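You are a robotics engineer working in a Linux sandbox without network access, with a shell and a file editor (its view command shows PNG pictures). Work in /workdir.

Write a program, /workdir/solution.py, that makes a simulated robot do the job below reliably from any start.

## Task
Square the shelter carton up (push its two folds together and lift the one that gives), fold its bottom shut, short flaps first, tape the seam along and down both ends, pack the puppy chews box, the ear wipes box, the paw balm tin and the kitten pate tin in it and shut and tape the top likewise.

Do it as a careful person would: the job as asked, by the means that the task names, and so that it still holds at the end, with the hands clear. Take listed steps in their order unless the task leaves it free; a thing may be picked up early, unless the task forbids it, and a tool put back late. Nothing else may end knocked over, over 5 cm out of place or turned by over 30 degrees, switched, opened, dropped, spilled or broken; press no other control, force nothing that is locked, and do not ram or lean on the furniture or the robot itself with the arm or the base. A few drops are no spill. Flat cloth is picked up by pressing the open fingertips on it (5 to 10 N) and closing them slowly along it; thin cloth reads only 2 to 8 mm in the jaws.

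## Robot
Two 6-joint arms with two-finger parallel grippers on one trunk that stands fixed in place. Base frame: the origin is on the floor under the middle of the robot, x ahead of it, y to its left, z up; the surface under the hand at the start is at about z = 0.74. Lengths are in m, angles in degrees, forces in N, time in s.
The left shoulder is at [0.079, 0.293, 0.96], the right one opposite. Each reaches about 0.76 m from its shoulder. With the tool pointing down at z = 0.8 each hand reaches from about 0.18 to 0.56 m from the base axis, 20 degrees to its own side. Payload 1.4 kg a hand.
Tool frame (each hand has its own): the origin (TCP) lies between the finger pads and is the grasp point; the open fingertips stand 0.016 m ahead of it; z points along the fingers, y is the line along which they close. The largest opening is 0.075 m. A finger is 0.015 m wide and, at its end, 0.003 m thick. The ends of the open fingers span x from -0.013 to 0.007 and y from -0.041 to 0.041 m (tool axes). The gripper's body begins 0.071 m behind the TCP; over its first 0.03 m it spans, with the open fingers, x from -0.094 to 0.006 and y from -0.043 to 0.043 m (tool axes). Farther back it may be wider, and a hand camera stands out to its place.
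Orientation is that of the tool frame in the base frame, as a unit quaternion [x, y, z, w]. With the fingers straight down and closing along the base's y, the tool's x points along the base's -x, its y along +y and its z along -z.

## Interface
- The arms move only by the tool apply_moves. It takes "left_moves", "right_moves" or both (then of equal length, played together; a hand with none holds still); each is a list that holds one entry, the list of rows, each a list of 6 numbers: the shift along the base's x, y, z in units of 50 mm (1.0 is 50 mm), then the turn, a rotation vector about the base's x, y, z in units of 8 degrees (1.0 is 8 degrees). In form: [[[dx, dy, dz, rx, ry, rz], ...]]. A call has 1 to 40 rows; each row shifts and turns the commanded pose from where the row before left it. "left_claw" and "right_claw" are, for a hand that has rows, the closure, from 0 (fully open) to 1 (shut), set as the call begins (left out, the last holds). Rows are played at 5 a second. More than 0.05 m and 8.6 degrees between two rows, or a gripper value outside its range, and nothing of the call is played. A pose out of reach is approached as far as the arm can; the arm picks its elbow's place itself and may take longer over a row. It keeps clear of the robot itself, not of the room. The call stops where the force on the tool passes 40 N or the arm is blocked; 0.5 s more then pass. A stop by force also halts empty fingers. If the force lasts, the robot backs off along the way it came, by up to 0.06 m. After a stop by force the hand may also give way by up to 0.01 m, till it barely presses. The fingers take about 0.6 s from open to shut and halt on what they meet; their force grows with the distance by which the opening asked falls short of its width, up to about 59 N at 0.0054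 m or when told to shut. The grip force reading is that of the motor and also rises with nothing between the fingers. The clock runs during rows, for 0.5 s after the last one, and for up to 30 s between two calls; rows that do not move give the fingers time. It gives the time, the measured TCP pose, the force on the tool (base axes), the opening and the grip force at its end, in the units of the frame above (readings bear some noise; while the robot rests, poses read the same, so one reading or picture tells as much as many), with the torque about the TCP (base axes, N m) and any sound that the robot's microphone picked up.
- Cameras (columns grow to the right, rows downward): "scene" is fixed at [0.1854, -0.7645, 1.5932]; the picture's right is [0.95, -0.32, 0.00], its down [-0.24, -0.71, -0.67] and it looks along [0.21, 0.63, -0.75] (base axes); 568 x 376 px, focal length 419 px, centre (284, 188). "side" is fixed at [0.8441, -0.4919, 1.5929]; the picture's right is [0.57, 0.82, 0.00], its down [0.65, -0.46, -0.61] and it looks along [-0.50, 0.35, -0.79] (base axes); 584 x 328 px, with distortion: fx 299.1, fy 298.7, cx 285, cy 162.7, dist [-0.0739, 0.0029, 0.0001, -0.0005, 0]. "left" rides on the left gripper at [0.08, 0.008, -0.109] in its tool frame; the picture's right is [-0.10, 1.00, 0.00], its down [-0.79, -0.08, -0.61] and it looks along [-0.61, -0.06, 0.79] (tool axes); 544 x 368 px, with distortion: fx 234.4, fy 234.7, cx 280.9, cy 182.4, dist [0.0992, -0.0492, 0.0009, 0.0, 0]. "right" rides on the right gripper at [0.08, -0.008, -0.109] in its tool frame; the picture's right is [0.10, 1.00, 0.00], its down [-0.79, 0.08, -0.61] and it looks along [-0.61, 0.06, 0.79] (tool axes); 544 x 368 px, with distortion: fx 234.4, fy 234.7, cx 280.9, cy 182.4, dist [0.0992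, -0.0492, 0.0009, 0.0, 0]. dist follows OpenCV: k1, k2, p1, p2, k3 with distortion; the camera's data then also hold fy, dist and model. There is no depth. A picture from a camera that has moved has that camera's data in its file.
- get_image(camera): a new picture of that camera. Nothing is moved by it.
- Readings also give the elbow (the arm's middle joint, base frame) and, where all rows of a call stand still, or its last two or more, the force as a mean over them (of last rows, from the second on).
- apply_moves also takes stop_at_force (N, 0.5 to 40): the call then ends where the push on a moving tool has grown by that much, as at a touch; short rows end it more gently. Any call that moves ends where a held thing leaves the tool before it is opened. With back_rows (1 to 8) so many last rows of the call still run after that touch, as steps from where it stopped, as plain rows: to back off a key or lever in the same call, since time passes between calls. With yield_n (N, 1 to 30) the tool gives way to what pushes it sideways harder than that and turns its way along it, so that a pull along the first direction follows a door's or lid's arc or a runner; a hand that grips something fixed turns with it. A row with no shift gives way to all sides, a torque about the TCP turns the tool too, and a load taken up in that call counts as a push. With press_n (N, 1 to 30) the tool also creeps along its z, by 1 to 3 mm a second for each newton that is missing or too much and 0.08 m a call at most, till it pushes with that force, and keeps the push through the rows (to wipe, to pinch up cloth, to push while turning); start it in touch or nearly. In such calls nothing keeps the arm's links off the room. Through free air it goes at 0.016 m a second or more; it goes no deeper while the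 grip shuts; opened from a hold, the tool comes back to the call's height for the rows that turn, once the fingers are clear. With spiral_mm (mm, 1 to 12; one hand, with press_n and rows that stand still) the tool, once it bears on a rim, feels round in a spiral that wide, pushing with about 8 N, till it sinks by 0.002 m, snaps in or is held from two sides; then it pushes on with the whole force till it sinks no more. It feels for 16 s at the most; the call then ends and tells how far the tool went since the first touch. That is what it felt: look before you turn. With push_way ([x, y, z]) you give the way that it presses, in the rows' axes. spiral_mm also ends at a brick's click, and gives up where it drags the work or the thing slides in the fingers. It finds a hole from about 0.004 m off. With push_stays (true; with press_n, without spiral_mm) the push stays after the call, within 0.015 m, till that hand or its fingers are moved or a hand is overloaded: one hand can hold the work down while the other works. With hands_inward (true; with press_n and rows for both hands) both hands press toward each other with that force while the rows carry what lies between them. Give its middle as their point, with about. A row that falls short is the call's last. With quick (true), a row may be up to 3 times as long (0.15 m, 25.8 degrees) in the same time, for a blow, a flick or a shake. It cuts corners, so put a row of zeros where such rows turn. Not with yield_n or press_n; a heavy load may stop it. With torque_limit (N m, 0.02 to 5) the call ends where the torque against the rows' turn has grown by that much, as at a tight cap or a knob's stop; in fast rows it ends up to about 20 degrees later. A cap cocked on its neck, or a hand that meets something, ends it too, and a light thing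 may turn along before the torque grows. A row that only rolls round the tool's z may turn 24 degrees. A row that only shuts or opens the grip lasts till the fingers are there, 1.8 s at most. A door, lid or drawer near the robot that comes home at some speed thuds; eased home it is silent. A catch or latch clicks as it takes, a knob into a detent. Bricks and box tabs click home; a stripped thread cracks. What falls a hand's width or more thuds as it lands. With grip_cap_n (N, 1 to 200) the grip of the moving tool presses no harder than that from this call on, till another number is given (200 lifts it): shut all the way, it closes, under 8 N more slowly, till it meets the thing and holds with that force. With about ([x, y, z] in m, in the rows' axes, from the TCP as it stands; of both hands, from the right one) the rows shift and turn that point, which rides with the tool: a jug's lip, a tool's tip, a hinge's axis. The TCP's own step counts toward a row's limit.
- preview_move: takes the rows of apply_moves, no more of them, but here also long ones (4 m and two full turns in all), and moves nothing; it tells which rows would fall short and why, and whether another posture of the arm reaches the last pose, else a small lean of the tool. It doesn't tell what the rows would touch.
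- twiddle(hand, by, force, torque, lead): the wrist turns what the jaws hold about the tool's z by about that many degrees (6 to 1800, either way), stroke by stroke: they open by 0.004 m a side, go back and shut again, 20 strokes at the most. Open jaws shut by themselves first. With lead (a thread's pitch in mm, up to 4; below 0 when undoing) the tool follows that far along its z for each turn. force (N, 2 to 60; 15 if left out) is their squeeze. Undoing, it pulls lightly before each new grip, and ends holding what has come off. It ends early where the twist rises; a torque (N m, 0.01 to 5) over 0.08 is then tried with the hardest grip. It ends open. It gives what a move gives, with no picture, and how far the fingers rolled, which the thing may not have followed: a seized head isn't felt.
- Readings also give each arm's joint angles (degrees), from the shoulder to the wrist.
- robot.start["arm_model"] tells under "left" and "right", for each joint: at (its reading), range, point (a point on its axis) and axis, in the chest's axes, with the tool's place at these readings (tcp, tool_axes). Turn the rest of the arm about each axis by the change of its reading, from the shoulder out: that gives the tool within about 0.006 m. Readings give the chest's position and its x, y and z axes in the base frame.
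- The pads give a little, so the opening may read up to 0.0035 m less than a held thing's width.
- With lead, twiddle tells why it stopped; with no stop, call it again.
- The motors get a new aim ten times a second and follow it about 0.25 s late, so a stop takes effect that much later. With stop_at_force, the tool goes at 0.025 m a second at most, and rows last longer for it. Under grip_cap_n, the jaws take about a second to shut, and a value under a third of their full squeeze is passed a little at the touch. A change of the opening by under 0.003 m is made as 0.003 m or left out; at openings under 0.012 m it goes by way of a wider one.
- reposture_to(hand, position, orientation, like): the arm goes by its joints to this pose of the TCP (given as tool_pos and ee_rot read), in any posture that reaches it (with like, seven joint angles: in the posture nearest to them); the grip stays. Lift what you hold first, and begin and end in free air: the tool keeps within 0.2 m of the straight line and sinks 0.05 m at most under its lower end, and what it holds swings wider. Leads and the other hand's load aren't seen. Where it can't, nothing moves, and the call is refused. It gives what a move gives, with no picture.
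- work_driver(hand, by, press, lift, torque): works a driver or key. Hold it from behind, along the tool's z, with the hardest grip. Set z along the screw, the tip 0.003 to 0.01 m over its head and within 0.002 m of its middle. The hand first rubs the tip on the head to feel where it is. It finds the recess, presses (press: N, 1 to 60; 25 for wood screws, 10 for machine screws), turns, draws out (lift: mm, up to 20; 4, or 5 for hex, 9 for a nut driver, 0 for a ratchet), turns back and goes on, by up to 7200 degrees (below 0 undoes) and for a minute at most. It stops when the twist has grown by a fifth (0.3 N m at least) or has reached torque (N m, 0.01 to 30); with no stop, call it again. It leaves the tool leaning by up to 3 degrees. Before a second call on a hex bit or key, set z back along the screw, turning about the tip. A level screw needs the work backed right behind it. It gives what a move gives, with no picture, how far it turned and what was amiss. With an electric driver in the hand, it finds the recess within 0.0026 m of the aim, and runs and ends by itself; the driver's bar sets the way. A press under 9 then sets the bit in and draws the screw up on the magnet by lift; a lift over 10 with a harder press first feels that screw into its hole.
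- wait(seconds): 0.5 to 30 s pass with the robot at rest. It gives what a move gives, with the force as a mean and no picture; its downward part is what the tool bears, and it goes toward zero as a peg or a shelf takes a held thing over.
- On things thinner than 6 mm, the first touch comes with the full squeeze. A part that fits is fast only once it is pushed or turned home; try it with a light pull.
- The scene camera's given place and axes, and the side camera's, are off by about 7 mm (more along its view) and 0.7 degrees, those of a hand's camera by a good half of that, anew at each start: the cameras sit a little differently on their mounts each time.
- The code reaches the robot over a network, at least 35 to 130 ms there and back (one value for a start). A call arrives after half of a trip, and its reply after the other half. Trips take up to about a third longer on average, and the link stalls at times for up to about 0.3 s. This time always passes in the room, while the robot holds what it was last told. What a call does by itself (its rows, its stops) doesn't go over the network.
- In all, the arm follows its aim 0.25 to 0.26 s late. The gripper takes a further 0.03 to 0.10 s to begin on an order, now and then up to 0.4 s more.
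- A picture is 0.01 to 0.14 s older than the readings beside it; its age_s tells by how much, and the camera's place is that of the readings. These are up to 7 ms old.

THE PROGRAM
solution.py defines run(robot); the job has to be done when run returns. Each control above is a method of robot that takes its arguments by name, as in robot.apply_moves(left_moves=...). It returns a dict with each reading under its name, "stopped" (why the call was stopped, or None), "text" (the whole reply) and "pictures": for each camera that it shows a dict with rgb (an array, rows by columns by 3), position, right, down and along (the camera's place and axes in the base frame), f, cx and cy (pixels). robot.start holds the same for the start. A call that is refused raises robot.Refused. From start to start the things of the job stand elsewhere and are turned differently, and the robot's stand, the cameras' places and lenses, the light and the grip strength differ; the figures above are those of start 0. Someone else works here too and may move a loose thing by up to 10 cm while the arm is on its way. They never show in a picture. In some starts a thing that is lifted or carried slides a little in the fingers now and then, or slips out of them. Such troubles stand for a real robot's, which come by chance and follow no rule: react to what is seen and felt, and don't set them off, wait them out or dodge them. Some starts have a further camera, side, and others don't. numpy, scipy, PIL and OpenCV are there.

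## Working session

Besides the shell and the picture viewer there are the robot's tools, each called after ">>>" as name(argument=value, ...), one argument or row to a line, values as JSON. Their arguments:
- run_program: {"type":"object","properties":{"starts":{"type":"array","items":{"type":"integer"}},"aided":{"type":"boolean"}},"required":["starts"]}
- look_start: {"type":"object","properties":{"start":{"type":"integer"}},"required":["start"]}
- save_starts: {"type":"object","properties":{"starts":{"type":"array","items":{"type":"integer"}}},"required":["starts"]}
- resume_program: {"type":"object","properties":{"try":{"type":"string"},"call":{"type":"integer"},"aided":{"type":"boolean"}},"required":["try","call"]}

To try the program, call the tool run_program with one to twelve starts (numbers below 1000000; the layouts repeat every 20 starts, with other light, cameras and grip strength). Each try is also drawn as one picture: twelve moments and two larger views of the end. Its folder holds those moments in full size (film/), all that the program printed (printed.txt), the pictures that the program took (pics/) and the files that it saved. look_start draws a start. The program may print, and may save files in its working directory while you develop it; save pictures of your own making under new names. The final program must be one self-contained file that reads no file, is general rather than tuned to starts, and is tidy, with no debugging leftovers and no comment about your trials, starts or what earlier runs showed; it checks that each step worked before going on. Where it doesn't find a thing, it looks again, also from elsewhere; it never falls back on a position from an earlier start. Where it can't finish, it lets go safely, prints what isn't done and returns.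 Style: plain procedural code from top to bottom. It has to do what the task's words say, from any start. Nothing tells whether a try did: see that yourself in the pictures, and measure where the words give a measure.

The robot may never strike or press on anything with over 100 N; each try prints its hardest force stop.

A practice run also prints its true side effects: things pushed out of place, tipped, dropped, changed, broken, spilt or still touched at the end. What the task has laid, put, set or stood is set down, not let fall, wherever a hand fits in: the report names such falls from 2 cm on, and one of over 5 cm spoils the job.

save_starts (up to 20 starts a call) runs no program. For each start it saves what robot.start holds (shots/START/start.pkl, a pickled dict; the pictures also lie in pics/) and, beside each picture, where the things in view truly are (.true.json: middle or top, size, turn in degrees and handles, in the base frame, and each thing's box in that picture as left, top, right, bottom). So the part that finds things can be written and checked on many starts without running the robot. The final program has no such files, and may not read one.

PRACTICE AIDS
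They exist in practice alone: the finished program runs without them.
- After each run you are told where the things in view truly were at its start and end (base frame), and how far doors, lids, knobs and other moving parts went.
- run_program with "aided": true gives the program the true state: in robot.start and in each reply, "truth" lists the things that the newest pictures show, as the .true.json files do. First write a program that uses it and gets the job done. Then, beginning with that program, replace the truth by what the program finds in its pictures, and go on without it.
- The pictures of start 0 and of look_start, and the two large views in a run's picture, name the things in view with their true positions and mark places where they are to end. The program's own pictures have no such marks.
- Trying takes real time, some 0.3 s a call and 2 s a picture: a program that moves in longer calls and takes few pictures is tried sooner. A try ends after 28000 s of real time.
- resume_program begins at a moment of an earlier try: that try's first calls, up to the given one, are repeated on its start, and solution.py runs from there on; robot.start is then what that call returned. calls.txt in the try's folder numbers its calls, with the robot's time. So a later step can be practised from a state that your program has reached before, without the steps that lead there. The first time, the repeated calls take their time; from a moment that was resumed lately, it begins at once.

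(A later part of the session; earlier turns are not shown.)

```bash
cd /workdir && sed -n 1,155p src/c_see.py; sed -n 200,240p src/c_see.py; cat src/d_survey.py
```

```text
# ---------------------------------------------------------------- pictures

CELL = 0.005
GRID = np.stack(np.meshgrid(np.arange(0.0, 0.8, CELL), np.arange(-0.8, 0.6, CELL), indexing='ij'), -1)


def prepared(name, raw):
    """A picture with its colour channels, its camera's true pose and the arms' places at that moment."""
    pic = dict(raw, name=name)
    logs = np.log(cv2.GaussianBlur(raw['rgb'].astype(np.float32), (0, 0), 0.6) + 3)
    warm, pic['light'] = logs[..., 0] - logs[..., 2], logs.mean(2)
    counts, edges = np.histogram(warm[pic['light'] > 4.2], np.arange(-0.2, 0.34, 0.01))
    pic['warm'] = warm - np.float32(edges[np.convolve(counts, np.ones(5), 'same').argmax()] + 0.005)
    pic['green'] = logs[..., 1] - (logs[..., 0] + logs[..., 2]) / 2
    pic['told'] = np.array(raw['position']), np.column_stack([raw['right'], raw['down'], raw['along']])
    pic['joints'] = {hand: joints_for(hand, *read_pose(hand, STATE['reading'])) for hand in SIDE}
    pic['widths'] = {hand: opening(hand) for hand in SIDE}
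    pic['held'] = dict(STATE['held'])
    return located(pic)


def located(pic):
    """The picture with the camera and the arms where the present calibration puts them."""
    name, (place, axes) = pic['name'], pic['told']
    tools = {hand: true_pose(hand, pic['joints'][hand]) for hand in SIDE}
    if name in SIDE:
        p, R = chain(name, pic['joints'][name])[:2]
        place, axes = tools[name][0] + tools[name][1] @ R.T @ (place - p), tools[name][1] @ R.T @ axes
    balls = [part for hand in SIDE
             for part in (arm_balls(hand, *tools[hand], pic['widths'][hand]), placed(pic['held'][hand], *tools[hand]))]
    return dict(pic, eye=nudged(place, axes, STATE['mounts'][name]), balls=np.vstack(balls))


def photograph(*names):
    return [prepared(name, STATE['robot'].get_image(camera=name)['pictures'][name]) for name in names]


def fixed_cameras():
    return [name for name in STATE['mounts'] if name not in SIDE]


def project(pic, points):
    """The pixels at which points show."""
    d = (points - pic['eye'][0]) @ pic['eye'][1]
    depth = np.maximum(d[..., 2], 1e-3)
    x, y = d[..., 0] / depth, d[..., 1] / depth
    k1, k2, p1, p2, k3 = pic.get('dist', np.zeros(5))
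    r2 = np.minimum(x * x + y * y, 2.4)
    gain = 1 + k1 * r2 + k2 * r2 ** 2 + k3 * r2 ** 3 + 2 * (p1 * np.clip(y, -2, 2) + p2 * np.clip(x, -2, 2))
    return np.stack([pic['cx'] + pic['f'] * (x * gain + p2 * r2), pic['cy'] + pic.get('fy', pic['f']) * (y * gain + p1 * r2)], -1)


def rays(pic, pixels):
    """The directions of the lines of sight through pixels."""
    lens = np.array([[pic['f'], 0, pic['cx']], [0, pic.get('fy', pic['f']), pic['cy']], [0, 0, 1]])
    flat = cv2.undistortPointsIter(np.asarray(pixels, float).reshape(-1, 1, 2), lens,
                                   np.asarray(pic.get('dist', np.zeros(5)), float), None, None, (3, 30, 1e-7))[:, 0]
    return unit(np.column_stack([flat, np.ones(len(flat))])) @ pic['eye'][1].T


def in_view(pic, points):
    pixels = project(pic, points)
    within = (pixels >= 2).all(-1) & (pixels < np.array(pic['rgb'].shape[1::-1]) - 3).all(-1)
    return within & ((points - pic['eye'][0]) @ pic['eye'][1][:, 2] > 0.04)


def box_hits(origin, directions, shape):
    """How far along each ray the nearest of the boxes is met; infinite where none is."""
    o = np.einsum('bkj,bj->bk', shape[1], origin - shape[0])
    d = np.einsum('bkj,nj->nbk', shape[1], directions) + 1e-12
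    low, high = (-shape[2] - o) / d, (shape[2] - o) / d
    near, far = np.minimum(low, high).max(2), np.maximum(low, high).min(2)
    return np.where((near < far) & (near > 0), near, np.inf).min(1)


def robot_before(pic, directions, lengths):
    """Which lines of sight meet the robot within these lengths."""
    offsets, radii = pic['balls'][:, :3] - pic['eye'][0], pic['balls'][:, 3]
    apart = np.linalg.norm(offsets, axis=1) > radii + 0.03
    offsets, radii = offsets[apart], radii[apart] + 0.006
    along = directions @ offsets.T
    meets = ((offsets ** 2).sum(1) - along ** 2 < radii ** 2) & (along > 0) & (along < lengths[:, None])
    return meets.any(1) | (box_hits(pic['eye'][0], directions, boxes(*TRUNK)) < lengths)


def visible(pic, points):
    """Which points lie in the picture and are not hidden by the robot."""
    seen = in_view(pic, points)
    sight = points[seen] - pic['eye'][0]
    seen[seen] = ~robot_before(pic, unit(sight), np.linalg.norm(sight, axis=1))
    return seen


def sample(image, pixels):
    pixels = np.asarray(pixels, np.float32).reshape(len(pixels), -1, 2)
    return cv2.remap(image, pixels[..., 0], pixels[..., 1], cv2.INTER_LINEAR, borderMode=cv2.BORDER_REPLICATE)


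def colour_mask(pic, colour, pale=False):
    """Where a picture shows a colour; with pale, also where gloss or shade has washed it out."""
    warm, green = pic['warm'], pic['green']
    if colour.endswith(' or metal'):
        grey = (np.abs(warm) < 0.2) & (pic['light'] > 3.9)
        return colour_mask(pic, colour.split()[0], pale) | grey & (green < np.percentile(np.r_[green[grey][::20], 0], 70) - 0.028)
    if colour == 'card':
        return (np.abs(warm - 0.53) < 0.1 + 0.12 * pale) & (np.abs(green - 0.08) < 0.06 + 0.02 * pale)
    if colour == 'table':
        return (np.abs(warm) < 0.13) & (green > 0.025) & (green < 0.14) & (pic['light'] > 3.9)
    if colour == 'any':
        return (np.abs(warm) > 0.25) | (np.abs(green - 0.05) > 0.15)
    if colour == 'print':
        return (warm < 0.25) | (warm > 0.6) & (green < 0.13 * (pic['light'] - 3.9))
    if colour == 'red':
        return (warm > 0.6) & (green < -0.22 * warm)
    if colour == 'amber':
        return (warm > 0.7) & (green > 0)
    if colour == 'orange':
        glaring = (pic['rgb'][..., 0] > 244) & (warm > (0.3 if pale else 0.42)) & (np.abs(green) < 0.32 * warm)
        return glaring | (warm > (0.3 if pale else 0.68)) & (green > -0.16 * warm) & (green < 0.12 * warm - 0.025 * pale)
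    if colour == 'purple':
        return (green < (-0.09 if pale else -0.18)) & (warm < 0.3 * green + 0.15 * pale) & (warm > 1.6 * green - 0.1 * pale)
    if colour == 'green':
        return (green > 0.24) & (warm < 0.3 * green) & (warm > -0.8 * green)
    return (warm < (-0.25 if pale else -0.4)) & (np.abs(green) < -0.2 * warm)


def top_view(pics, height, *colours, ignored=()):
    """Maps of a level plane: for each colour the share of the pictures that show it there, then how many see the place.

    Lines of sight that meet one of the ignored boxes do not count."""
    points = np.column_stack([GRID.reshape(-1, 2), np.full(GRID[..., 0].size, TABLE + height)])
    seen, votes = np.zeros(len(points), np.float32), np.zeros((len(colours), len(points)), np.float32)
    for pic in pics:
        shown = visible(pic, points)
        if ignored:
            shown[shown] = np.isinf(box_hits(pic['eye'][0], points[shown] - pic['eye'][0], boxes(*ignored)))
        seen += shown
        columns, rows = project(pic, points[shown]).round().astype(int).T
        for vote, colour in zip(votes, colours):
            vote[shown] += colour_mask(pic, colour)[rows, columns]
    return [plan.reshape(GRID.shape[:2]) for plan in (*(votes / np.maximum(seen, 1)), seen)]


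def disc(radius):
    return cv2.getStructuringElement(cv2.MORPH_ELLIPSE, (2 * round(radius / CELL) + 1,) * 2)


def viewing(eye, target, up):
    """The tool pose at which the hand's camera stands at eye and sees target clear of the fingers."""
    R = frame(target - eye, up) @ turn(20 * Y)
    return eye - R @ [0.08, 0, -0.109], R


    marks = MARKS[visible(pic, mark_points(shape, MARKS))]
    points, panel = mark_points(shape, marks), marks[:, 0].astype(int)
    pixels = project(pic, points)
    if not len(marks):
        return marks, pixels, pixels
    run = project(pic, points + 0.001 * shape[1][panel, marks[:, 4].astype(int)]) - pixels
    normals = unit(run[:, ::-1] * [1, -1] + 1e-9)
    normals *= np.sign(((pixels - project(pic, 0.99 * points + 0.01 * shape[0][panel])) * normals).sum(1))[:, None]
    free = np.ones(len(marks), bool)
    for beyond in (0.2, 2.0, 4.0):
        free &= np.isinf(box_hits(pic['eye'][0], rays(pic, pixels + beyond * normals), shape))
    return marks[free], pixels[free], normals[free]


def match_outline(pic, shape, reach):
    """Like outline, but with the pixels, within reach, at which the card's colour really ends."""
    marks, pixels, normals = outline(pic, shape)
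    if not len(marks):
        return marks, pixels, normals
    steps = np.arange(-reach - 3, reach + 3.1, 0.5)
    warm = sample(pic['warm'], pixels[:, None] + steps[:, None] * normals[:, None]) - 0.53
    inner, here, after, outer = warm[:, :-12], warm[:, 6:-6], warm[:, 7:-5], warm[:, 12:]
    level = (inner + outer) / 2
    crosses = (here >= level) & (after < level) & (np.abs(inner) < 0.15) & (outer < -0.3)
    places = steps[6:-6] + 0.5 * (here - level) / np.maximum(here - after, 1e-6)
    nearest = np.where(crosses, np.abs(places), np.inf).argmin(1)
    found = crosses.any(1)
    return marks[found], (pixels + places[np.arange(len(marks)), nearest, None] * normals)[found], normals[found]


def outline_misfit(pic, shape, match):
    marks, pixels, normals = match
    return ((project(pic, mark_points(shape, marks)) - pixels) * normals).sum(1)


def shifted(carton, change):
    """The carton shifted on the table and turned about its middle."""
    return dict(carton, middle=carton['middle'] + [change[0], change[1], 0], axes=turn(change[2] * Z) @ carton['axes'])


# ---------------------------------------------------------------- first look and calibration

def best_place(evidence, parts, yaws, rim):
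    """The middle and axes at which the parts' footprint covers most of the evidence and its rim least."""
    size = int((np.linalg.norm(np.vstack(parts)[:, :2], axis=1).max() + rim) / CELL) + 2
    best = (-np.inf,)
    for yaw in yaws:
        footprint = np.zeros((2 * size + 1,) * 2, np.float32)
        for corners in parts:
            cells = (corners @ turn(yaw * Z).T)[:, 1::-1] / CELL + size
            cv2.fillConvexPoly(footprint, cv2.convexHull(cells.round().astype(np.int32)), 1)
        kernel = (2 * footprint - cv2.dilate(footprint, disc(rim))) / footprint.sum()
        score = cv2.filter2D(evidence.astype(np.float32), -1, kernel, borderType=cv2.BORDER_CONSTANT)
        cell = np.unravel_index(score.argmax(), score.shape)
        if score[cell] > best[0]:
            best = (score[cell], vec(*GRID[cell], TABLE), turn(yaw * Z))
    return best[1:]


def find_flat_carton(pics):
    card, seen = top_view(pics, 0.008, 'card')
    blank = block(vec(HALF_LENGTH + HALF_WIDTH, HALF_HEIGHT + FLAP, 0))
    middle, axes = best_place((card - 0.3) * (seen > 0), [blank], range(-150, -29, 3), 0.025)
    return dict(middle=middle + (CARD + HALF_WIDTH * sin(2)) * Z, axes=axes, shear=2.0, bottom=np.zeros(4), top=np.zeros(4))


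def furniture(edge, axes):
    """Boxes for the table and for the boards that lean at the back of its work strip."""
    leaning = turn(-17 * Y) @ axes
    return [(edge + 0.5 * axes[0] - 0.04 * Z, axes, (0.5, 1.5, 0.04)), (edge + 0.368 * axes[0] + 0.1 * leaning[0], leaning, (0.1, 1.5, 0.32))]


def find_table(pics, near):
    """Finds the table's front edge before a point."""
    table, card, seen = top_view(pics, 0.0, 'table', 'card')
    distance = np.linalg.norm(GRID - near[:2], axis=2)
    used = (seen > 0) & (distance < 0.75) & (GRID[..., 1] > near[1] - 0.25)
    on_table = np.clip(table + card * (distance < 0.2), 0, 1)[used] - 0.4
    candidates = []
    for yaw in range(-55, 56):
        strip = ((GRID[used] - near[:2]) @ [cos(yaw), sin(yaw)] + 0.3) / CELL
        profile = np.bincount(np.clip(strip, 0, 60).astype(int), on_table, 61)[1:60]
        contrast = np.convolve(profile, np.r_[np.ones(10), -np.ones(10)], 'valid')
        candidates.append((contrast.max(), yaw, (contrast.argmax() + 11) * CELL - 0.3))
    _, yaw, offset = max(candidates)
    axes = turn(yaw * Z).T
    edge = vec(near[0], near[1], TABLE) + offset * axes[0]
    STATE.update(edge=edge, inward=axes[0], room=furniture(edge, axes))


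def survey_poses(hand, target, count):
    """Poses from which the hand's camera sees target, with postures as unlike each other as can be."""
    dice, clear, postures = np.random.default_rng(1), clearance(hand, 0.0), []
    for _ in range(4000):
        way = unit(dice.normal(size=3))
        if way[2] > 0.55:
            pose = viewing(target + way * dice.uniform(0.26, 0.4), target, dice.normal(size=3))
            q = motor_angles(hand, *pose)
            if (margin(q) > 12 and abs(q[0] - 25) < 50 and clear(*pose).min() > 0.045
                    and arm_balls(hand, *pose, 0.0)[:, 2].min() > TABLE + 0.12):
                postures.append(q)
    if len(postures) < count:
        raise Failed(f'the {hand} hand finds no room to look around')
    postures = np.array(postures)
    chosen = [postures[0]]
    while len(chosen) < count:
        unlike = np.min([np.linalg.norm((postures - q) / postures.std(0), axis=1) for q in chosen], 0)
        chosen.append(postures[unlike.argmax()])
    return [true_pose(hand, q) for q in sorted(chosen, key=lambda q: q[5])]


def features(pic):
    """Lines of sight, in the camera's axes, and descriptions of the landmarks that a picture shows."""
    keys, descriptions = cv2.SIFT_create(contrastThreshold=0.02).detectAndCompute(cv2.cvtColor(pic['rgb'], cv2.COLOR_RGB2GRAY), None)
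    sight = rays(pic, np.array([key.pt for key in keys]) - 0.25)
    clear = ~robot_before(pic, sight, np.full(len(sight), 2.0))
    return sight[clear] @ pic['eye'][1], np.sqrt(descriptions[clear] / descriptions[clear].sum(1, keepdims=True))


def shared_landmarks(pics):
    """Landmarks that two pictures show: the numbers of both pictures and both lines of sight."""
    found, rows = [features(pic) for pic in pics], []
    for i, j in itertools.combinations(range(len(pics)), 2):
        unlike = np.sqrt(np.maximum(2 - 2 * found[i][1] @ found[j][1].T, 0))
        best, second = np.argsort(unlike, 1)[:, :2].T
        own = np.arange(len(best))
        sure = own[(unlike[own, best] < 0.75 * unlike[own, second]) & (unlike.argmin(0)[best] == own)]
        rows += [(i, j, *found[i][0][k], *found[j][0][best[k]]) for k in sure[::1 + len(sure) // 60]]
    return np.array(rows)


def landmark_misfit(eyes, landmarks):
    """By how many pixels the two lines of sight to each landmark miss each other."""
    places, axes = (np.array(part) for part in zip(*eyes))
    i, j = landmarks[:, :2].astype(int).T
    first, second = np.einsum('nab,nb->na', axes[i], landmarks[:, 2:5]), np.einsum('nab,nb->na', axes[j], landmarks[:, 5:])
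    normal_i, normal_j = np.cross(places[j] - places[i], first), np.cross(places[j] - places[i], second)
    return 234 * (normal_i * second).sum(1) / np.sqrt((normal_i ** 2 + normal_j ** 2).sum(1) + 1e-8)


def calibrate(pics):
    """Fits the arms' joint offsets and the cameras' mounts to the landmarks and the flat carton in the pictures."""
    arm_spread = np.r_[[0.5] * 3, [3.0] * 3, [0.003] * 3, 0.003, 0.005, 0.008, [0.4] * 3]
    eye_spreads = [np.repeat((0.0006, 0.1) if pic['name'] in SIDE else (0.008, 0.7), 3) for pic in pics]
    spread = np.concatenate([arm_spread, arm_spread, (0.03, 0.03, 5), *eye_spreads])
    homes = {hand: joints_for(hand, *read_pose(hand, STATE['robot'].start)) for hand in SIDE}
    sags = {hand: droop(hand, q) for hand, q in homes.items()}
    rides = {}
    for k, pic in enumerate(pics):
        if pic['name'] in SIDE:
            q = pic['joints'][pic['name']]
            p, R = chain(pic['name'], q)[:2]
            rides[k] = (q + droop(pic['name'], q), R.T @ (pic['told'][0] - p), R.T @ pic['told'][1])

    def arms_of(x):
        """The readings are nearly right at the start pose, so the shift takes back what the offsets do there."""
        return {hand: dict(offsets=part[:6], mount=part[9:],
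                           shift=part[6:9] + chain(hand, homes[hand])[0] - chain(hand, homes[hand] + sags[hand] + part[:6])[0])
                for hand, part in zip(SIDE, (x[:15], x[15:30]))}

    def seen_with(x):
        arms, out = arms_of(x), []
        for k, pic in enumerate(pics):
            eye = pic['told']
            if k in rides:
                arm, (q, place, axes) = arms[pic['name']], rides[k]
                p, R = chain(pic['name'], q + arm['offsets'])[:2]
                eye = nudged(p + arm['shift'] + R @ place, R @ axes, arm['mount'])
            out.append(dict(pic, eye=nudged(*eye, x[33 + 6 * k:39 + 6 * k])))
        return out

    def misfit(x):
        views, shape = seen_with(x), panels(shifted(carton, x[30:33]))
        rims = [outline_misfit(pic, shape, match) / 2 for pic, match in zip(views, matches)]
        return np.concatenate([landmark_misfit([pic['eye'] for pic in views], landmarks), *rims]) / blur

    landmarks, carton, matches, x = shared_landmarks(pics), STATE['carton'], [], np.zeros(len(spread))
    for blur in (12, 6, 3, 1.5):
        x = solve(misfit, x, spread, 2, trust=0.1)
    carton = find_flat_carton(seen_with(x))
    for blur, reach in ((2, 14), (1.5, 10), (1, 7), (0.7, 5), (0.5, 4)):
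        matches = [match_outline(pic, panels(shifted(carton, x[30:33])), reach) for pic in seen_with(x)]
        x = solve(misfit, x, spread, 2, trust=0.3)
    STATE['arms'], STATE['carton'] = arms_of(x), shifted(carton, x[30:33])
    STATE['mounts'].update({pic['name']: x[33 + 6 * k:39 + 6 * k] for k, pic in enumerate(pics)})
    STATE['mounts'].update({hand: arm['mount'] for hand, arm in STATE['arms'].items()})
    return np.mean(np.abs(misfit(x)) < 2)
```

```bash
cd /workdir && cp -r src bak/src_19 && cat src/f_look.py
```

```text
# ---------------------------------------------------------------- looking

def look_from(hand, target, eyes, claw=None, up=None):
    """Takes a picture of target from the first of these places that the hand's camera can get to.

    The gripper hides the picture's lower part; up is the side that should stay in view."""
    present, clear = joints_for(hand, *STATE['aim'][hand]), clearance(hand, 0.075)

    def score(pose):
        return min(margin(motor_angles(hand, *pose)) / 10, clear(*pose).min() / 0.04)

    def rolls(eye):
        sight = unit(target - eye)
        poses = [viewing(eye, target, turn(roll * sight) @ frame(sight, vec(-1, 0.1, 0))[:, 0]) for roll in range(0, 360, 15)]
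        return sorted(poses, key=lambda pose: np.abs(joints_for(hand, *pose) - present).max() if up is None else -pose[1][:, 0] @ up)

    travel(hand, choose((pose for eye in eyes for pose in rolls(eye)), score, 'look'), claw)
    STATE['last look'] = photograph(hand)
    return STATE['last look']


def around(target, bearing, rise, distance):
    """Places round a target, those nearest to the wanted bearing, angle of rise and distance first."""
    changes = sorted(itertools.product(range(-4, 5), (0, 1, -1, 2), (0, 1, -1, 2)), key=lambda change: np.abs(change).sum())
    return [target + (distance + 0.04 * c) * turn((bearing + 25 * a) * Z) @ [cos(rise + 10 * b), 0, sin(rise + 10 * b)]
            for a, b, c in changes]


def bearing_to(hand, point):
    return atan(0.3 * SIDE[hand] - point[1], 0.06 - point[0])


def survey():
    """Calibrates the arms and finds the table, the carton, the tape gun and the goods."""
    pics = [prepared(name, raw) for name, raw in STATE['robot'].start['pictures'].items()]
    STATE['carton'] = find_flat_carton(pics)
    find_table(pics, STATE['carton']['middle'])
    rest('right')
    for _ in range(2):
        pics = []
        for hand in SIDE:
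            grip(hand, 1)
            for pose in survey_poses(hand, STATE['carton']['middle'], 8):
                with contextlib.suppress(Failed):
                    travel(hand, pose)
                pics += photograph(hand)
            rest(hand)
        pics += photograph(*fixed_cameras())
        if calibrate(pics) > 0.55:
            break
    else:
        raise Failed('the flat carton is not found')
    pics, middle = [located(pic) for pic in pics], STATE['carton']['middle']
    find_table(pics, middle)
    pics = [pic for pic in pics if pic['name'] not in SIDE]
    leftward = np.cross(Z, STATE['inward'])
    if not spot(pics, GUN, middle - 0.3 * leftward, 0.4):
        STATE['things'][GUN] = middle - 0.3 * leftward, np.eye(3)
    for across, up in ((0.45, -leftward), (0.45, leftward), (0.25, leftward)):
        target = middle + across * leftward
        pics += look_from('left', target, around(target, bearing_to('left', target), 70, 0.36), claw=0, up=up)
    for name in GOODS:
        if spot(pics, name, middle + 0.2 * leftward, 0.38) < 0.5:
            search(name)
    find_bystanders(pics)


def search(name):
    """Looks for a thing all along the table."""
    leftward = np.cross(Z, STATE['inward'])
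    middle = STATE['edge'] + 0.18 * STATE['inward']
    pics = []
    for hand, across in (('right', -0.25), ('right', 0.0), ('left', 0.2), ('left', 0.4)):
        rest(OTHER[hand])
        target = middle + across * leftward
        pics += look_from(hand, target, around(target, bearing_to(hand, target), 80, 0.4))
    if not spot(pics + photograph(*fixed_cameras()), name, middle + 0.1 * leftward, 0.55):
        raise Failed(f'the {name} is not found')


def look_at(name):
    """Takes a fresh look at a thing on the table and at the goods round it; if need be, or if it fell, from elsewhere too."""
    views, fallen = [], name in STATE['fallen']
    for aside in (0, 70, -70):
        target = STATE['things'][name][0]
        hand = 'left' if target[1] > 0.05 else 'right'
        if target[1] > -0.4:
            rest(OTHER[hand])
        eyes = around(target, bearing_to(hand, target) + aside, 75 - abs(aside) / 4, 0.32 if name == GUN else 0.27)
        views += look_from(hand, target, eyes, claw=0)
        for other, (place, _) in STATE['things'].items():
            if other not in (name, GUN) and visible(views[-1], drum(0.03, [0], place)).all():
                spot(views[-1:], other, place, 0.14, least=0.7)
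        share = spot(views if fallen else views[-1:], name, target, 0.32 if name == GUN else 0.16)
        if share > 0.6 - 0.1 * fallen and np.linalg.norm(STATE['things'][name][0] - target) < 0.05 and (len(views) == 3 or not fallen):
            return
    search(name)


def seam_axes(carton):
    """The level directions along the carton to its right end, and across it away from the robot."""
    return carton['axes'][:, 0], np.cross(Z, carton['axes'][:, 0])


def heading(carton):
    across = seam_axes(carton)[1]
    return atan(across[1], across[0])


def upper_end(carton):
    return 'top' if carton['axes'][2, 1] > 0.5 else 'bottom'


def grounded(carton, lift=0.0):
    """The carton with its lowest point this far above the table."""
    middles, axes, halves = panels(carton)
    lowest = (middles[:, 2] - (np.abs(axes[:, :, 2]) * halves).sum(1)).min()
    return dict(carton, middle=carton['middle'] + (TABLE + lift - lowest) * Z)


def fit_carton(pics, guess):
    """Fits the carton's place, its shear and its upper flaps to its outline; also tells what share of the outline agrees."""
    end = upper_end(guess)
    spread = np.r_[0.03, 0.03, 10, 0.3 if guess['shear'] < 5 else 6, [2 + 13 * abs(guess['axes'][2, 1])] * 4]

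    def changed(x):
        return grounded(shifted(guess, x) | {'shear': guess['shear'] + x[3], end: guess[end] + x[4:]})

    def misfit(x):
        shape = panels(changed(x))
        return np.concatenate([outline_misfit(pic, shape, match) for pic, match in zip(pics, matches)]) * 4 / reach

    x = np.zeros(8)
    for reach in (28, 18, 12, 8, 5, 4):
        matches = [match_outline(pic, panels(changed(x)), reach) for pic in pics]
        x = solve(misfit, x, spread, 2, trust=0.2)
    carton = changed(x)
    return carton, (4 + np.sum(np.abs(misfit(x)) < 2)) / (8 + sum(len(outline(pic, panels(carton))[0]) for pic in pics))


def card_covered(pics, carton):
    """By how much card outweighs all else in those parts of the pictures that this carton would cover."""
    total = 0
    for pic in pics:
        rows, columns = np.indices(pic['warm'].shape)[:, ::5, ::5].reshape(2, -1)
        sights = rays(pic, np.column_stack([columns, rows]))
        lengths = box_hits(pic['eye'][0], sights, panels(carton))
        covered = np.isfinite(lengths)
        covered[covered] = ~robot_before(pic, sights[covered], lengths[covered])
        total += 2 * colour_mask(pic, 'card', pale=True)[rows, columns][covered].sum() - covered.sum()
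    return total


def relocated(pics, guess):
    """The guess put where the pictures show most card."""
    middles, axes, halves = panels(guess)
    corners = np.vstack([block(half) @ part + middle - guess['middle'] for middle, part, half in zip(middles, axes, halves)])
    card, seen = top_view(pics, guess['middle'][2] - TABLE, 'card')
    place, swing = best_place((card ** 2 - 0.3) * (seen > 0) * on_work_strip(GRID, -0.05), [corners], range(-60, 61, 5), 0.02)
    return grounded(dict(guess, middle=place, axes=swing @ guess['axes']))


def look_at_carton(*guesses):
    """Looks at the carton from both ends and notes it as the best fit of these guesses has it."""
    guesses, pics = guesses or [STATE['carton']], []
    STATE['carton'], middle, slew = guesses[0], guesses[0]['middle'], max(0, heading(guesses[0]))
    for attempt in range(2):
        for hand in sorted(SIDE, key=lambda hand: SIDE[hand] * (tool(hand)[0] - middle)[1]):
            pics += look_from(hand, middle, around(middle, SIDE[hand] * (110 + 35 * attempt) + slew, 48 + 12 * attempt, 0.37))
        pics += photograph('scene')
        fits = [fit_carton(pics, guess) for guess in guesses]
        if max(share for _, share in fits) < 0.6:
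            fits += [fit_carton(pics, relocated(pics, guess)) for guess in guesses]
        fits = [carton for carton, share in fits if share > 0.55 - 0.1 * attempt]
        if fits:
            STATE['carton'], STATE['last look'] = max(fits, key=lambda carton: card_covered(pics, carton)), pics
            return STATE['carton']
    raise Failed('the carton is not recognised')


def shift_between(carton, other):
    return max(np.linalg.norm(carton['middle'] - other['middle']), 0.14 * abs(sin(heading(carton) - heading(other))))


def check_carton(tolerance=0.01):
    """Makes sure by the fixed camera that the carton still stands where it is noted, unless that view has just proved misleading."""
    if not STATE.pop('false alarm', False):
        seen, share = fit_carton(photograph('scene'), STATE['carton'])
        if share < 0.3 or shift_between(seen, STATE['carton']) > tolerance:
            raise Displaced('the carton does not stay where it is seen')
```

```bash
cd /workdir && cat src/i_carton.py
```

```text
# ---------------------------------------------------------------- squaring and turning the carton

CLAMP = 10


def together(poses, steps, **options):
    """Moves both hands through the poses that a function gives for each hand and step."""
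    return move({hand: [poses(hand, *step) for step in steps] for hand in SIDE}, **options)


def approach(poses, *step):
    """Takes both hands, shut, through free air to their poses for a step on the carton."""
    if ball_gap(body('left', *poses('left', *step)), body('right', *tool('right'))) < 0.05:
        rest('right')
    for hand in SIDE:
        travel(hand, poses(hand, *step), claw=1)
    check_carton()


def fold_contacts(carton):
    """Where the flat carton's left fold is pushed, and the tools' axes for pushing the folds."""
    along, across = seam_axes(carton)
    axes = {'left': frame(-Z + tan(38) * along + tan(6) * across, -across),
            'right': frame(-Z - tan(30) * along + tan(10) * across, -across)}
    return vec(*carton['middle'][:2], TABLE) - (HALF_LENGTH + HALF_WIDTH * cos(carton['shear'])) * along + 0.02 * across, axes


def pushing_ease(flat):
    """How well both hands can push the folds of a flat carton that lies like this."""
    along, across = seam_axes(flat)
    left, axes = fold_contacts(flat)
    ways = {'left': [left, left + 0.06 * along + 0.15 * Z], 'right': [left + 0.385 * along, left + 0.2 * along + 0.16 * Z]}
    poses = {hand: [touch(hand, point, axes[hand]) for point in way] for hand, way in ways.items()}
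    gun = thing_boxes(GUN, *STATE['things'][GUN])
    rim = np.array([(*(flat['middle'] + u * along + v * across), 0) for u in (-0.185, 0.185) for v in np.linspace(-0.127, 0.127, 12)])
    return min(*(ease(hand, poses[hand]) / 1.3 for hand in SIDE), box_gaps(rim, boxes(STATE['room'][1], *gun)).min() / 0.02,
               box_gaps(arm_balls('right', *poses['right'][0], 0.0), boxes(*gun)).min() / 0.02)


def choose_bench():
    """Chooses where on the table the carton is squared up, and where it is folded, taped and packed."""
    edge, inward = STATE['edge'], STATE['inward']
    place = vec(0.41, -0.17, TABLE)
    depth = (place - edge) @ inward
    STATE['bench'] = bench = place + (np.clip(depth, 0.115, 0.215 - 0.1 * abs(inward[1])) - depth) * inward
    slew = np.interp(bench[0], (0.35, 0.39, 0.44, 0.49), (31, 37, 40, 41))
    shut = dict(STATE['carton'], shear=90.0, bottom=np.full(4, 90.0), top=np.full(4, 90.0))
    stands = [(bench + vec(x, y, 0), slew + yaw) for yaw in (0, -4) for x in (0, 0.015, -0.015) for y in (-0.015, -0.04)]
    STATE['taping stand'] = choose(stands, lambda stand: taping_ease(on_its_way(shut, *stand, 90, 1)), 'tape the carton')
    changes = sorted(itertools.product((0, -2, 2, -4, -6), range(12), (0, -1, 1, -2, -3, -4, -5)), key=lambda change: np.abs(change) @ (1, 1, 2))
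    flats = (on_its_way(STATE['carton'], bench + vec(x, y - 5, 0) / 100, 4 * yaw - 4, 0, 1) for x, y, yaw in changes)
    STATE['flat place'] = choose(flats, pushing_ease, 'push the folds')


def make_room():
    """Moves goods out of the way of the carton and of the left hand."""
    flat, zones = STATE['flat place'], []
    for share in (0.3, 0.6, 1):
        sliding = on_its_way(STATE['carton'], flat['middle'], heading(flat), 0, share)
        zones.append((sliding['middle'], sliding['axes'].T, (0.19, 0.132, 0.1)))
    zones.append((flat['middle'] + flat['axes'] @ [-0.205, 0.035, 0], flat['axes'].T, (0.035, 0.04, 0.1)))
    zones += [(place, turn(yaw * Z).T, (0.1, 0.135, 0.1)) for place, yaw in ((STATE['bench'], -5), (STATE['bench'], 18), STATE['taping stand'])]
    for name in list(GOODS) * 3:
        p, R = STATE['things'][name]
        points = np.vstack([coloured_parts(name)[0][1] * shrink for shrink in ((1, 1, 1), (1, 0, 1), (0, 1, 1))]) @ R.T + p
        if box_gaps(np.column_stack([points, np.full(len(points), 0.004)]), boxes(*zones)).min() < 0:
            shift_good(name, p, zones)


def slide_flat():
    """Slides the flat carton, under the fingertips of both hands, to where its folds can be pushed."""
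    start, flat = STATE['carton'], STATE['flat place']

    def poses(hand, share, up, force=0, style=None):
        away, forward, spin = style or styles[hand]
        carton = on_its_way(start, flat['middle'], heading(flat), 0, share)
        point = carton['middle'] + carton['axes'] @ [-0.01 - 0.125 * SIDE[hand], away, 0.006 + up]
        return touch(hand, point, frame(vec(forward, -0.15 - 0.15 * SIDE[hand], -1), turn(spin * Z) @ -X), -force * Z)

    styles = {hand: choose(itertools.product((0, -0.04, 0.04), (0.1, -0.1, 0.3), (0, -40, 40)),
                           lambda style: ease(hand, [poses(hand, share, up, style=style) for share in (0, 1) for up in (0, 0.05)], things=things_about()),
                           'slide the carton') for hand in SIDE}
    approach(poses, 0, 0.05)
    together(poses, [(0, 0), (0, 0, 5)], step=0.012)
    together(poses, [(share, 0, 5) for share in np.linspace(0.2, 1, 5)], step=0.008)
    together(poses, [(1, 0), (1, 0.05)], step=0.01)


def settle(hand, pose):
    """Corrects the aim for what the joints' friction leaves over."""
    aim = pose[0]
    for _ in range(3):
        error = pose[0] - tool(hand)[0]
        if np.linalg.norm(error) > 0.0007:
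            aim = aim + np.clip(error, -0.004, 0.004)
            move({hand: [(aim, pose[1])]})


def push_folds():
    """Pushes the two folds together, lifts the right one and bends the creases past square so that they stay."""
    along, shear = seam_axes(STATE['carton'])[0], STATE['carton']['shear']
    left, axes = fold_contacts(STATE['carton'])

    def right_fold(angle):
        return left + 2 * HALF_LENGTH * along + 2 * HALF_WIDTH * (cos(angle) * along + sin(angle) * Z) + CARD * Z

    def beside(hand, height):
        return touch(hand, (left if hand == 'left' else right) - 0.014 * SIDE[hand] * along + height * Z, axes[hand])

    def squeezing(hand, fold, force):
        if hand == 'left':
            return touch(hand, left - 0.003 * along + floor[hand] * Z, axes[hand], force * along - (2 + 0.1 * force) * Z)
        return touch(hand, fold + 0.002 * along, axes[hand], force * (unit(left - fold) if fold[2] > TABLE + 0.045 else -along))

    def overbending(hand, angle, force):
        lifted = tips['left'] + 0.213 * ((1 - cos(angle)) * along + sin(angle) * Z)
        push = force * unit(tips['right'] - lifted)
        return touch(hand, lifted, held[hand], push + 0.5 * Z) if hand == 'left' else touch(hand, tips[hand], held[hand], -push)

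    def parting(hand, gap, height):
        return touch(hand, tips[hand] - SIDE[hand] * gap * along + height * Z * (hand == 'left'), held[hand])

    right = right_fold(shear) if shear >= 5 else right_fold(0) - CARD * Z
    approach(beside, 0.06)
    together(beside, [(0.02,), (-0.003,)], step=0.015)
    floor = {hand: fingertip(hand)[2] - TABLE for hand in SIDE}
    if shear < 5:
        right = vec(*right[:2], TABLE + floor['right'] + 0.0065)
        ready = touch('right', right + 0.008 * along, axes['right'])
        move({'left': [squeezing('left', right, 0)], 'right': [ready]})
        settle('right', ready)
        for height, force in ((0, 3), (0, 8), (0.015, 14), (0.025, 20)):
            together(squeezing, [(right + height * Z, force)], step=0.006)
    else:
        together(squeezing, [(right - 0.003 * Z, 3)], step=0.006)
    together(squeezing, [(right_fold(angle), force) for angle, force in ((20, 15), (30, 12), (45, 9), (60, 7), (75, 6), (90, 6)) if angle > shear + 5],
             step=0.008)
    tips, held = {hand: fingertip(hand) for hand in SIDE}, {hand: tool(hand)[1] for hand in SIDE}
    together(overbending, [(angle, 6) for angle in (8, 16, 25, 34, 39)], step=0.008)
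    together(overbending, [(angle, 5) for angle in (34, 25, 16, 8, 0)], step=0.01)
    together(parting, [(0.01, 0.004)], step=0.006)
    move({'right': [parting('right', 0.11, 0)]}, step=0.015)
    move({'left': [parting('left', 0.03, 0.1)]})
    middle = STATE['carton']['middle'] + HALF_WIDTH * (cos(75) - cos(shear)) * along
    return grounded(dict(STATE['carton'], middle=middle, shear=75.0))


def square_up():
    flat = look_at_carton()
    for _ in range(4):
        for _ in range(2):
            if flat['shear'] < 5 and (pushing_ease(flat) < 0.6 or not stands_at(STATE['flat place']['middle'], heading(STATE['flat place']))):
                make_room()
                slide_flat()
                flat = look_at_carton(STATE['flat place'], flat)
        flat = look_at_carton(push_folds(), flat)
        if flat['shear'] > 62:
            return
    raise Failed('the carton does not open')


def on_its_way(carton, place, yaw, tip, share, lift=0.0):
    """The carton after this share of a carry to a place and heading, in which it is tipped away from the robot."""
    swing = turn(share * wrap(yaw - heading(carton)) * Z) @ turn(-share * tip * carton['axes'][:, 0])
    return grounded(dict(carton, middle=carton['middle'] + share * (place - carton['middle']), axes=swing @ carton['axes']), lift)


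def clamping(hand, carton, style, turned, gap, force=0):
    """The side of the shut fingertips against an end wall, level with the carton's centre of mass or higher by rise.

    On a sheared carton the two hands press a little off that line, which squares it."""
    (climb, slew), rise, slant, pitch = style
    along, across = seam_axes(carton)
    inward, pitch = SIDE[hand] * along, pitch + turned
    R = frame((sin(pitch) * across + cos(pitch) * Z) * cos(slant) + inward * sin(slant), cos(pitch) * across - sin(pitch) * Z)
    flaps = cos(carton['top'][FRONT]) - cos(carton['bottom'][FRONT])
    point = carton['middle'] + carton['axes'] @ [0, 0.011 * flaps, 0.0004 * SIDE[hand] * (carton['shear'] - 90)]
    point = point + (rise + np.interp(gap, (0.008, 0.025), (0, climb))) * Z - inward * (HALF_LENGTH + CARD + gap + 0.003 * cos(slant))
    return touch(hand, point, turn(slew * Z) @ R, force * (inward + 0.05 * Z))


def squared(carton):
    return dict(carton, shear=max(carton['shear'], 85))


def carrying_stages(carton, place, yaw, rolled):
    """The carton's poses in a carry, each with how far the hands have pitched by then.

    With rolled it is tipped a quarter turn: once its flaps have passed the trunk it is drawn nearer,
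    set on its edge that many degrees early, and rolled down from there."""
    tip, stages = 90 if rolled else 0, []
    end = on_its_way(carton, place, yaw, tip, 1)
    nearer = -sin(rolled) * (end['middle'][2] - TABLE + 0.02) * seam_axes(end)[1]
    for share in np.linspace(0, 1, 9):
        lifted = on_its_way(carton, place, yaw, tip - rolled, share, 0.02 if tip else 0.004)
        stages.append((shifted(lifted, max(0, 2 * share - 1) ** 1.3 * nearer), share * (tip - rolled)))
    return stages + [(on_its_way(stages[-1][0], place, yaw, rolled, share, -0.002), tip - rolled) for share in ((0, 0.5, 1) if tip else [0])]


def clamp_styles(start, place, yaw, rolled):
    """For each hand the score and style of its best hold for a carry; where room is short it comes from above, and askew."""
    stages = carrying_stages(squared(start), place, yaw, rolled)
    stages = [(carton, turned, things_about() + carton_boxes(carton)) for carton, turned in ((squared(start), 0), stages[-1], *stages[8:0:-2])]
    merits = {(0, 0): 1.0} | ({} if rolled else {(0.06, 0): 0.45, (0.06, -15): 0.3})

    def score(hand, style):
        worst = merits[style[0]]
        for carton, turned, things in stages:
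            poses = [clamping(hand, carton, style, turned, *press) for press in ((0, CLAMP), (0, 0), (0.025, 0), (0.008, 0))]
            worst = min(worst, 1.3 * freedom(hand, poses[0]), ease(hand, poses[1:], things=things))
            if worst < 0:
                break
        return worst

    best, rises = {}, sorted({0 if rolled else max(0, TABLE + height - start['middle'][2]) for height in (0.062, 0.072)})
    pitches = sorted(range(90, 195, 4), key=lambda pitch: abs(pitch - (125 if rolled else 155)))
    for hand in SIDE:
        for style in itertools.product(merits, rises, (34, 38, 30, 25), pitches):
            best[hand] = max(best.get(hand, (-np.inf,)), (score(hand, style), style))
            if best[hand][0] >= merits[style[0]]:
                break
    return best


def carry(place, yaw, rolled=0):
    """Takes the carton between the fingertips of both hands and sets it down at a place and heading.

    If the arms are held up on the way, they put it back; if it slides out, they part at once."""
    start = STATE['carton']
    styles = clamp_styles(start, place, yaw, rolled)
    if min(styles.values())[0] < 0.1:
        raise NoPosture('no posture to carry the carton')
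    stages = carrying_stages(start, place, yaw, rolled)

    def poses(hand, carton, *step):
        return clamping(hand, carton, styles[hand][1], *step)

    approach(poses, grounded(start, 0.01), 0, 0.025)
    together(poses, [(start, 0, 0.008), (start, 0, 0), (start, 0, 0, CLAMP)], step=0.007)
    guesses, passed, returning = [grounded(squared(stages[-1][0])), start], [(start, 0)], False
    while stages and np.linalg.norm(fingertip('right') - fingertip('left')) > 2 * HALF_LENGTH - 0.006:
        passed.append(stages.pop(0))
        if not together(poses, [(*passed[-1], 0, CLAMP)], step=0.008, swing=5) and not returning:
            stages, returning = passed[-2::-1], True
    together(poses, [(*passed[-1], gap) for gap in (0, 0.008, 0.025)], step=0.009)
    look_at_carton(*sorted(guesses, key=lambda guess: np.linalg.norm(guess['axes'] - passed[-1][0]['axes'])))


def carrying_ease(start, place, yaw, rolled=0):
    """How well the carton can be carried to this place and heading, clear of what stands round it and of the table's edge."""
    rims = np.vstack([mark_points(panels(carton), MARKS[::3]) for carton, _ in carrying_stages(start, place, yaw, rolled)[2:]])
    clear = min(box_gaps(np.column_stack([rims, np.zeros(len(rims))]), boxes(STATE['room'][1], *TRUNK, *things_about())).min(),
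                ((rims[rims[:, 2] < TABLE + 0.003] - STATE['edge']) @ STATE['inward']).min(initial=1) + 0.02 * (not rolled))
    return min(clear / 0.01, min(clamp_styles(start, place, yaw, rolled).values())[0]) if clear > 0 else -1


def carry_toward(place, yaw):
    """Carries the carton to a place and heading, or as far round as the hands get in one go."""
    carton = STATE['carton']
    goals = [(place + x * X, yaw + rest * (heading(carton) - yaw)) for rest in (0, 0.4, 0.65, 0.8) for x in (0, 0.012, -0.012)]
    carry(*choose(goals, lambda goal: 2 * carrying_ease(carton, *goal), 'turn the carton'))


def tip_over():
    """Tips the carton a quarter turn away from the robot; if need be it is first put where the hands can do that."""
    before, bench = STATE['carton']['axes'][2], STATE['bench']
    goals = [(bench + x * X, yaw, rolled) for x in (0, 0.018, 0.036) for rolled in (24, 34) for yaw in (0, 7, -8, -16)]
    starts = [(bench + vec(x, y, 0), yaw) for x, y in ((0, 0), (0.015, 0), (-0.02, 0), (0, 0.03)) for yaw in (-3, 2, 7, -10)]

    def from_there(start):
        there = on_its_way(STATE['carton'], *start, 0, 1)
        return max(carrying_ease(STATE['carton'], *start), 0.2) * any(carrying_ease(there, *goal) > 0.55 for goal in goals)

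    for spare in (0.5, 0.3, 0, 0, 0, 0, 0):
        if STATE['carton']['shear'] < 62 and before[2] > 0.5:
            square_up()
        try:
            carry(*choose(goals, lambda goal: (carrying_ease(STATE['carton'], *goal) - spare) / (1 - spare), 'tip the carton'))
        except NoPosture:
            with contextlib.suppress(NoPosture):
                carry_toward(*choose(starts, from_there, 'tip the carton'))
        if STATE['carton']['axes'][2] @ before < 0.5:
            return
    raise Failed('the carton could not be turned')


def stands_at(place, yaw):
    return np.linalg.norm((STATE['carton']['middle'] - place)[:2]) < 0.02 and abs(wrap(heading(STATE['carton']) - yaw)) < 4


def stand_at(place, yaw):
    """Brings the carton to a place and heading, if need be in several carries."""
    for _ in range(6):
        if stands_at(place, yaw):
            return
        carry_toward(place, yaw)
    raise Failed('the carton could not be turned')


# ---------------------------------------------------------------- folding the flaps

def on_flap(hand, hinge, inward, fold, reach, clear, R, force):
    """The fingertips on the outside of an upper flap that is folded this far."""
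    along, push = cos(fold) * Z + sin(fold) * inward, cos(fold) * inward - sin(fold) * Z
    return touch(hand, hinge + reach * along - (CARD + clear) * push, R, force * push)


def with_flaps(carton, long=None, short=None):
    flaps = carton[upper_end(carton)]
    return carton | {upper_end(carton): np.r_[flaps[:2] if long is None else [long] * 2, flaps[2:] if short is None else [short] * 2]}


def push_short_flaps(deepest, seconds):
    """Pushes both short flaps in at once, unless they catch, and holds them far down for a while, so that they spring back to about level.

    The push begins with the side of the fingers, which does not slide on the card."""
    carton = STATE['carton']
    along, across = seam_axes(carton)
    outward = carton['axes'] @ [sin(carton['shear']), 0, -cos(carton['shear'])]

    def poses(hand, fold, force, clear=0.0, style=None):
        forward, last_roll = style or styles[hand]
        tilt, roll = np.interp(fold, (110, 135, 165), (37, 30, 12)), np.interp(fold, (30, 75), (65, last_roll))
        inward = SIDE[hand] * outward
        R = frame(-cos(tilt) * Z + sin(tilt) * inward + forward * across, -cos(roll) * inward - sin(roll) * across)
        hinge = carton['middle'] - SIDE[hand] * HALF_LENGTH * along + (HALF_HEIGHT - CARD) * Z + (0.08 * forward - 0.024) * across * min(1, fold / 75)
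        return on_flap(hand, hinge, inward, fold, 0.055, clear + np.interp(fold, (0, 60, 90, 150), (0.005, 0.001, 0.002, 0.006)), R, force)

    push = [(0, 0), (5, 1.5)] + [(fold, 3.5) for fold in range(15, deepest, 15)] + [(deepest, 4)]
    walls = things_about() + carton_boxes()[:6]
    styles = {hand: choose(itertools.product((0.15, 0.3, 0.0, 0.45, -0.15, 0.6), (27, 11, 42)),
                           lambda style: ease(hand, [poses(hand, fold, force, style=style) for fold, force in push[::-2] + [(0, 0)]], things=walls),
                           'fold the short flaps') for hand in SIDE}
    approach(poses, 0, 0, 0.03)
    if not together(poses, push[:4], step=0.008) or (fingertip('right') - fingertip('left')) @ along > 2 * HALF_LENGTH - 0.005:
        together(poses, [(0, 0), (0, 0, 0.02)], step=0.012)
        return carton
    through = together(poses, push[4:], step=0.008, pause=5 * seconds)
    together(poses, [(fold, 0) for fold in (135, 110, 90, 70, 50, 20)], step=0.012)
    return with_flaps(carton, short=85.0 if through else 45.0)


def approach_long_flaps(steps):
    """Takes each hand to its long flap, turned as suits all these steps; returns the function that gives their poses."""
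    carton = STATE['carton']
    along, across = seam_axes(carton)

    def poses(hand, fold, force, reach=0.062, clear=0.0, style=None):
        forward, slant = style or styles[hand]
        inward = SIDE[hand] * across
        R = frame(-Z + SIDE[hand] * tan(slant) * along + forward * across, -across)
        hinge = carton['middle'] - HALF_WIDTH * inward + HALF_HEIGHT * Z
        return on_flap(hand, hinge, inward, fold, reach, clear + np.interp(fold, (0, 60, 90), (0.014, 0.004, 0.001)), R, force)

    styles = {hand: choose(itertools.product((0.55, 0.4, 0.7), (36, 44, 52)),
                           lambda style: ease(hand, [poses(hand, *step, style=style) for step in steps], things=things_about()),
                           'fold the long flaps') for hand in SIDE}
    approach(poses, *steps[0])
    return poses


def spread_long_flaps():
    """Bends both long flaps a little outward, so that the short ones pass between them."""
    spread = [(0, 0, 0.1, -0.06), (0, 0, 0.055, -0.06), (-17, -4, 0.055, -0.036)]
    together(approach_long_flaps(spread), spread + spread[1::-1], step=0.008)
    look_at_carton(with_flaps(STATE['carton'], long=-3.0))


def push_long_flaps():
    """Creases both long flaps at once, unless they catch on the short ones; they spring back about half way."""
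    carton = STATE['carton']
    first = min(0, *carton[upper_end(carton)][:2])
    push = [(first, 0, 0.1, 0.01), (first, 0, 0.062, 0.01), (0, 0), (6, 2), (15, 5), (30, 6), (45, 6), (60, 6), (75, 6), (90, 6)]
    poses = approach_long_flaps(push)
    if together(poses, push[:7], step=0.008) and (fingertip('right') - fingertip('left')) @ seam_axes(carton)[1] < 0.125:
        together(poses, push[7:], step=0.008, pause=5)
        together(poses, [(70, 2), (50, 0)], step=0.01)
    together(poses, [(35, 0), (15, 0), (10, 0, 0.1)], step=0.01)
    return with_flaps(dict(carton, shear=89.0), long=44.0)


def fold_short_flaps():
    for _ in range(3):
        before = STATE['carton']
        carton = look_at_carton(push_short_flaps(*{'bottom': (160, 2), 'top': (148, 15)}[upper_end(before)]), before)
        if carton[upper_end(carton)][2:].min() > 65:
            return
        if carton[upper_end(carton)][2:].min() < 30:
            spread_long_flaps()
    raise Failed('the short flaps do not stay folded')


def fold_long_flaps():
    for _ in range(3):
        before = STATE['carton']
        carton = look_at_carton(push_long_flaps(), before)
        if carton[upper_end(carton)][:2].min() > 35:
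            return
        if carton[upper_end(carton)][:2].max() < 15:
            fold_short_flaps()
    raise Failed('the long flaps do not stay folded')
```

```bash
cd /workdir && python3 build.py final && wc solution.py && grep -n "open(\|pickle\|print(" solution.py
```

```text
  2312  14899 112544 solution.py
2226:    print(f'The tape holds the {upper_end(carton)} shut, but part of the seam still looks bare.')
2309:        print(f'Stopped: {trouble}. Not done: ' + ', '.join(name for name, _ in steps) + '.')
```

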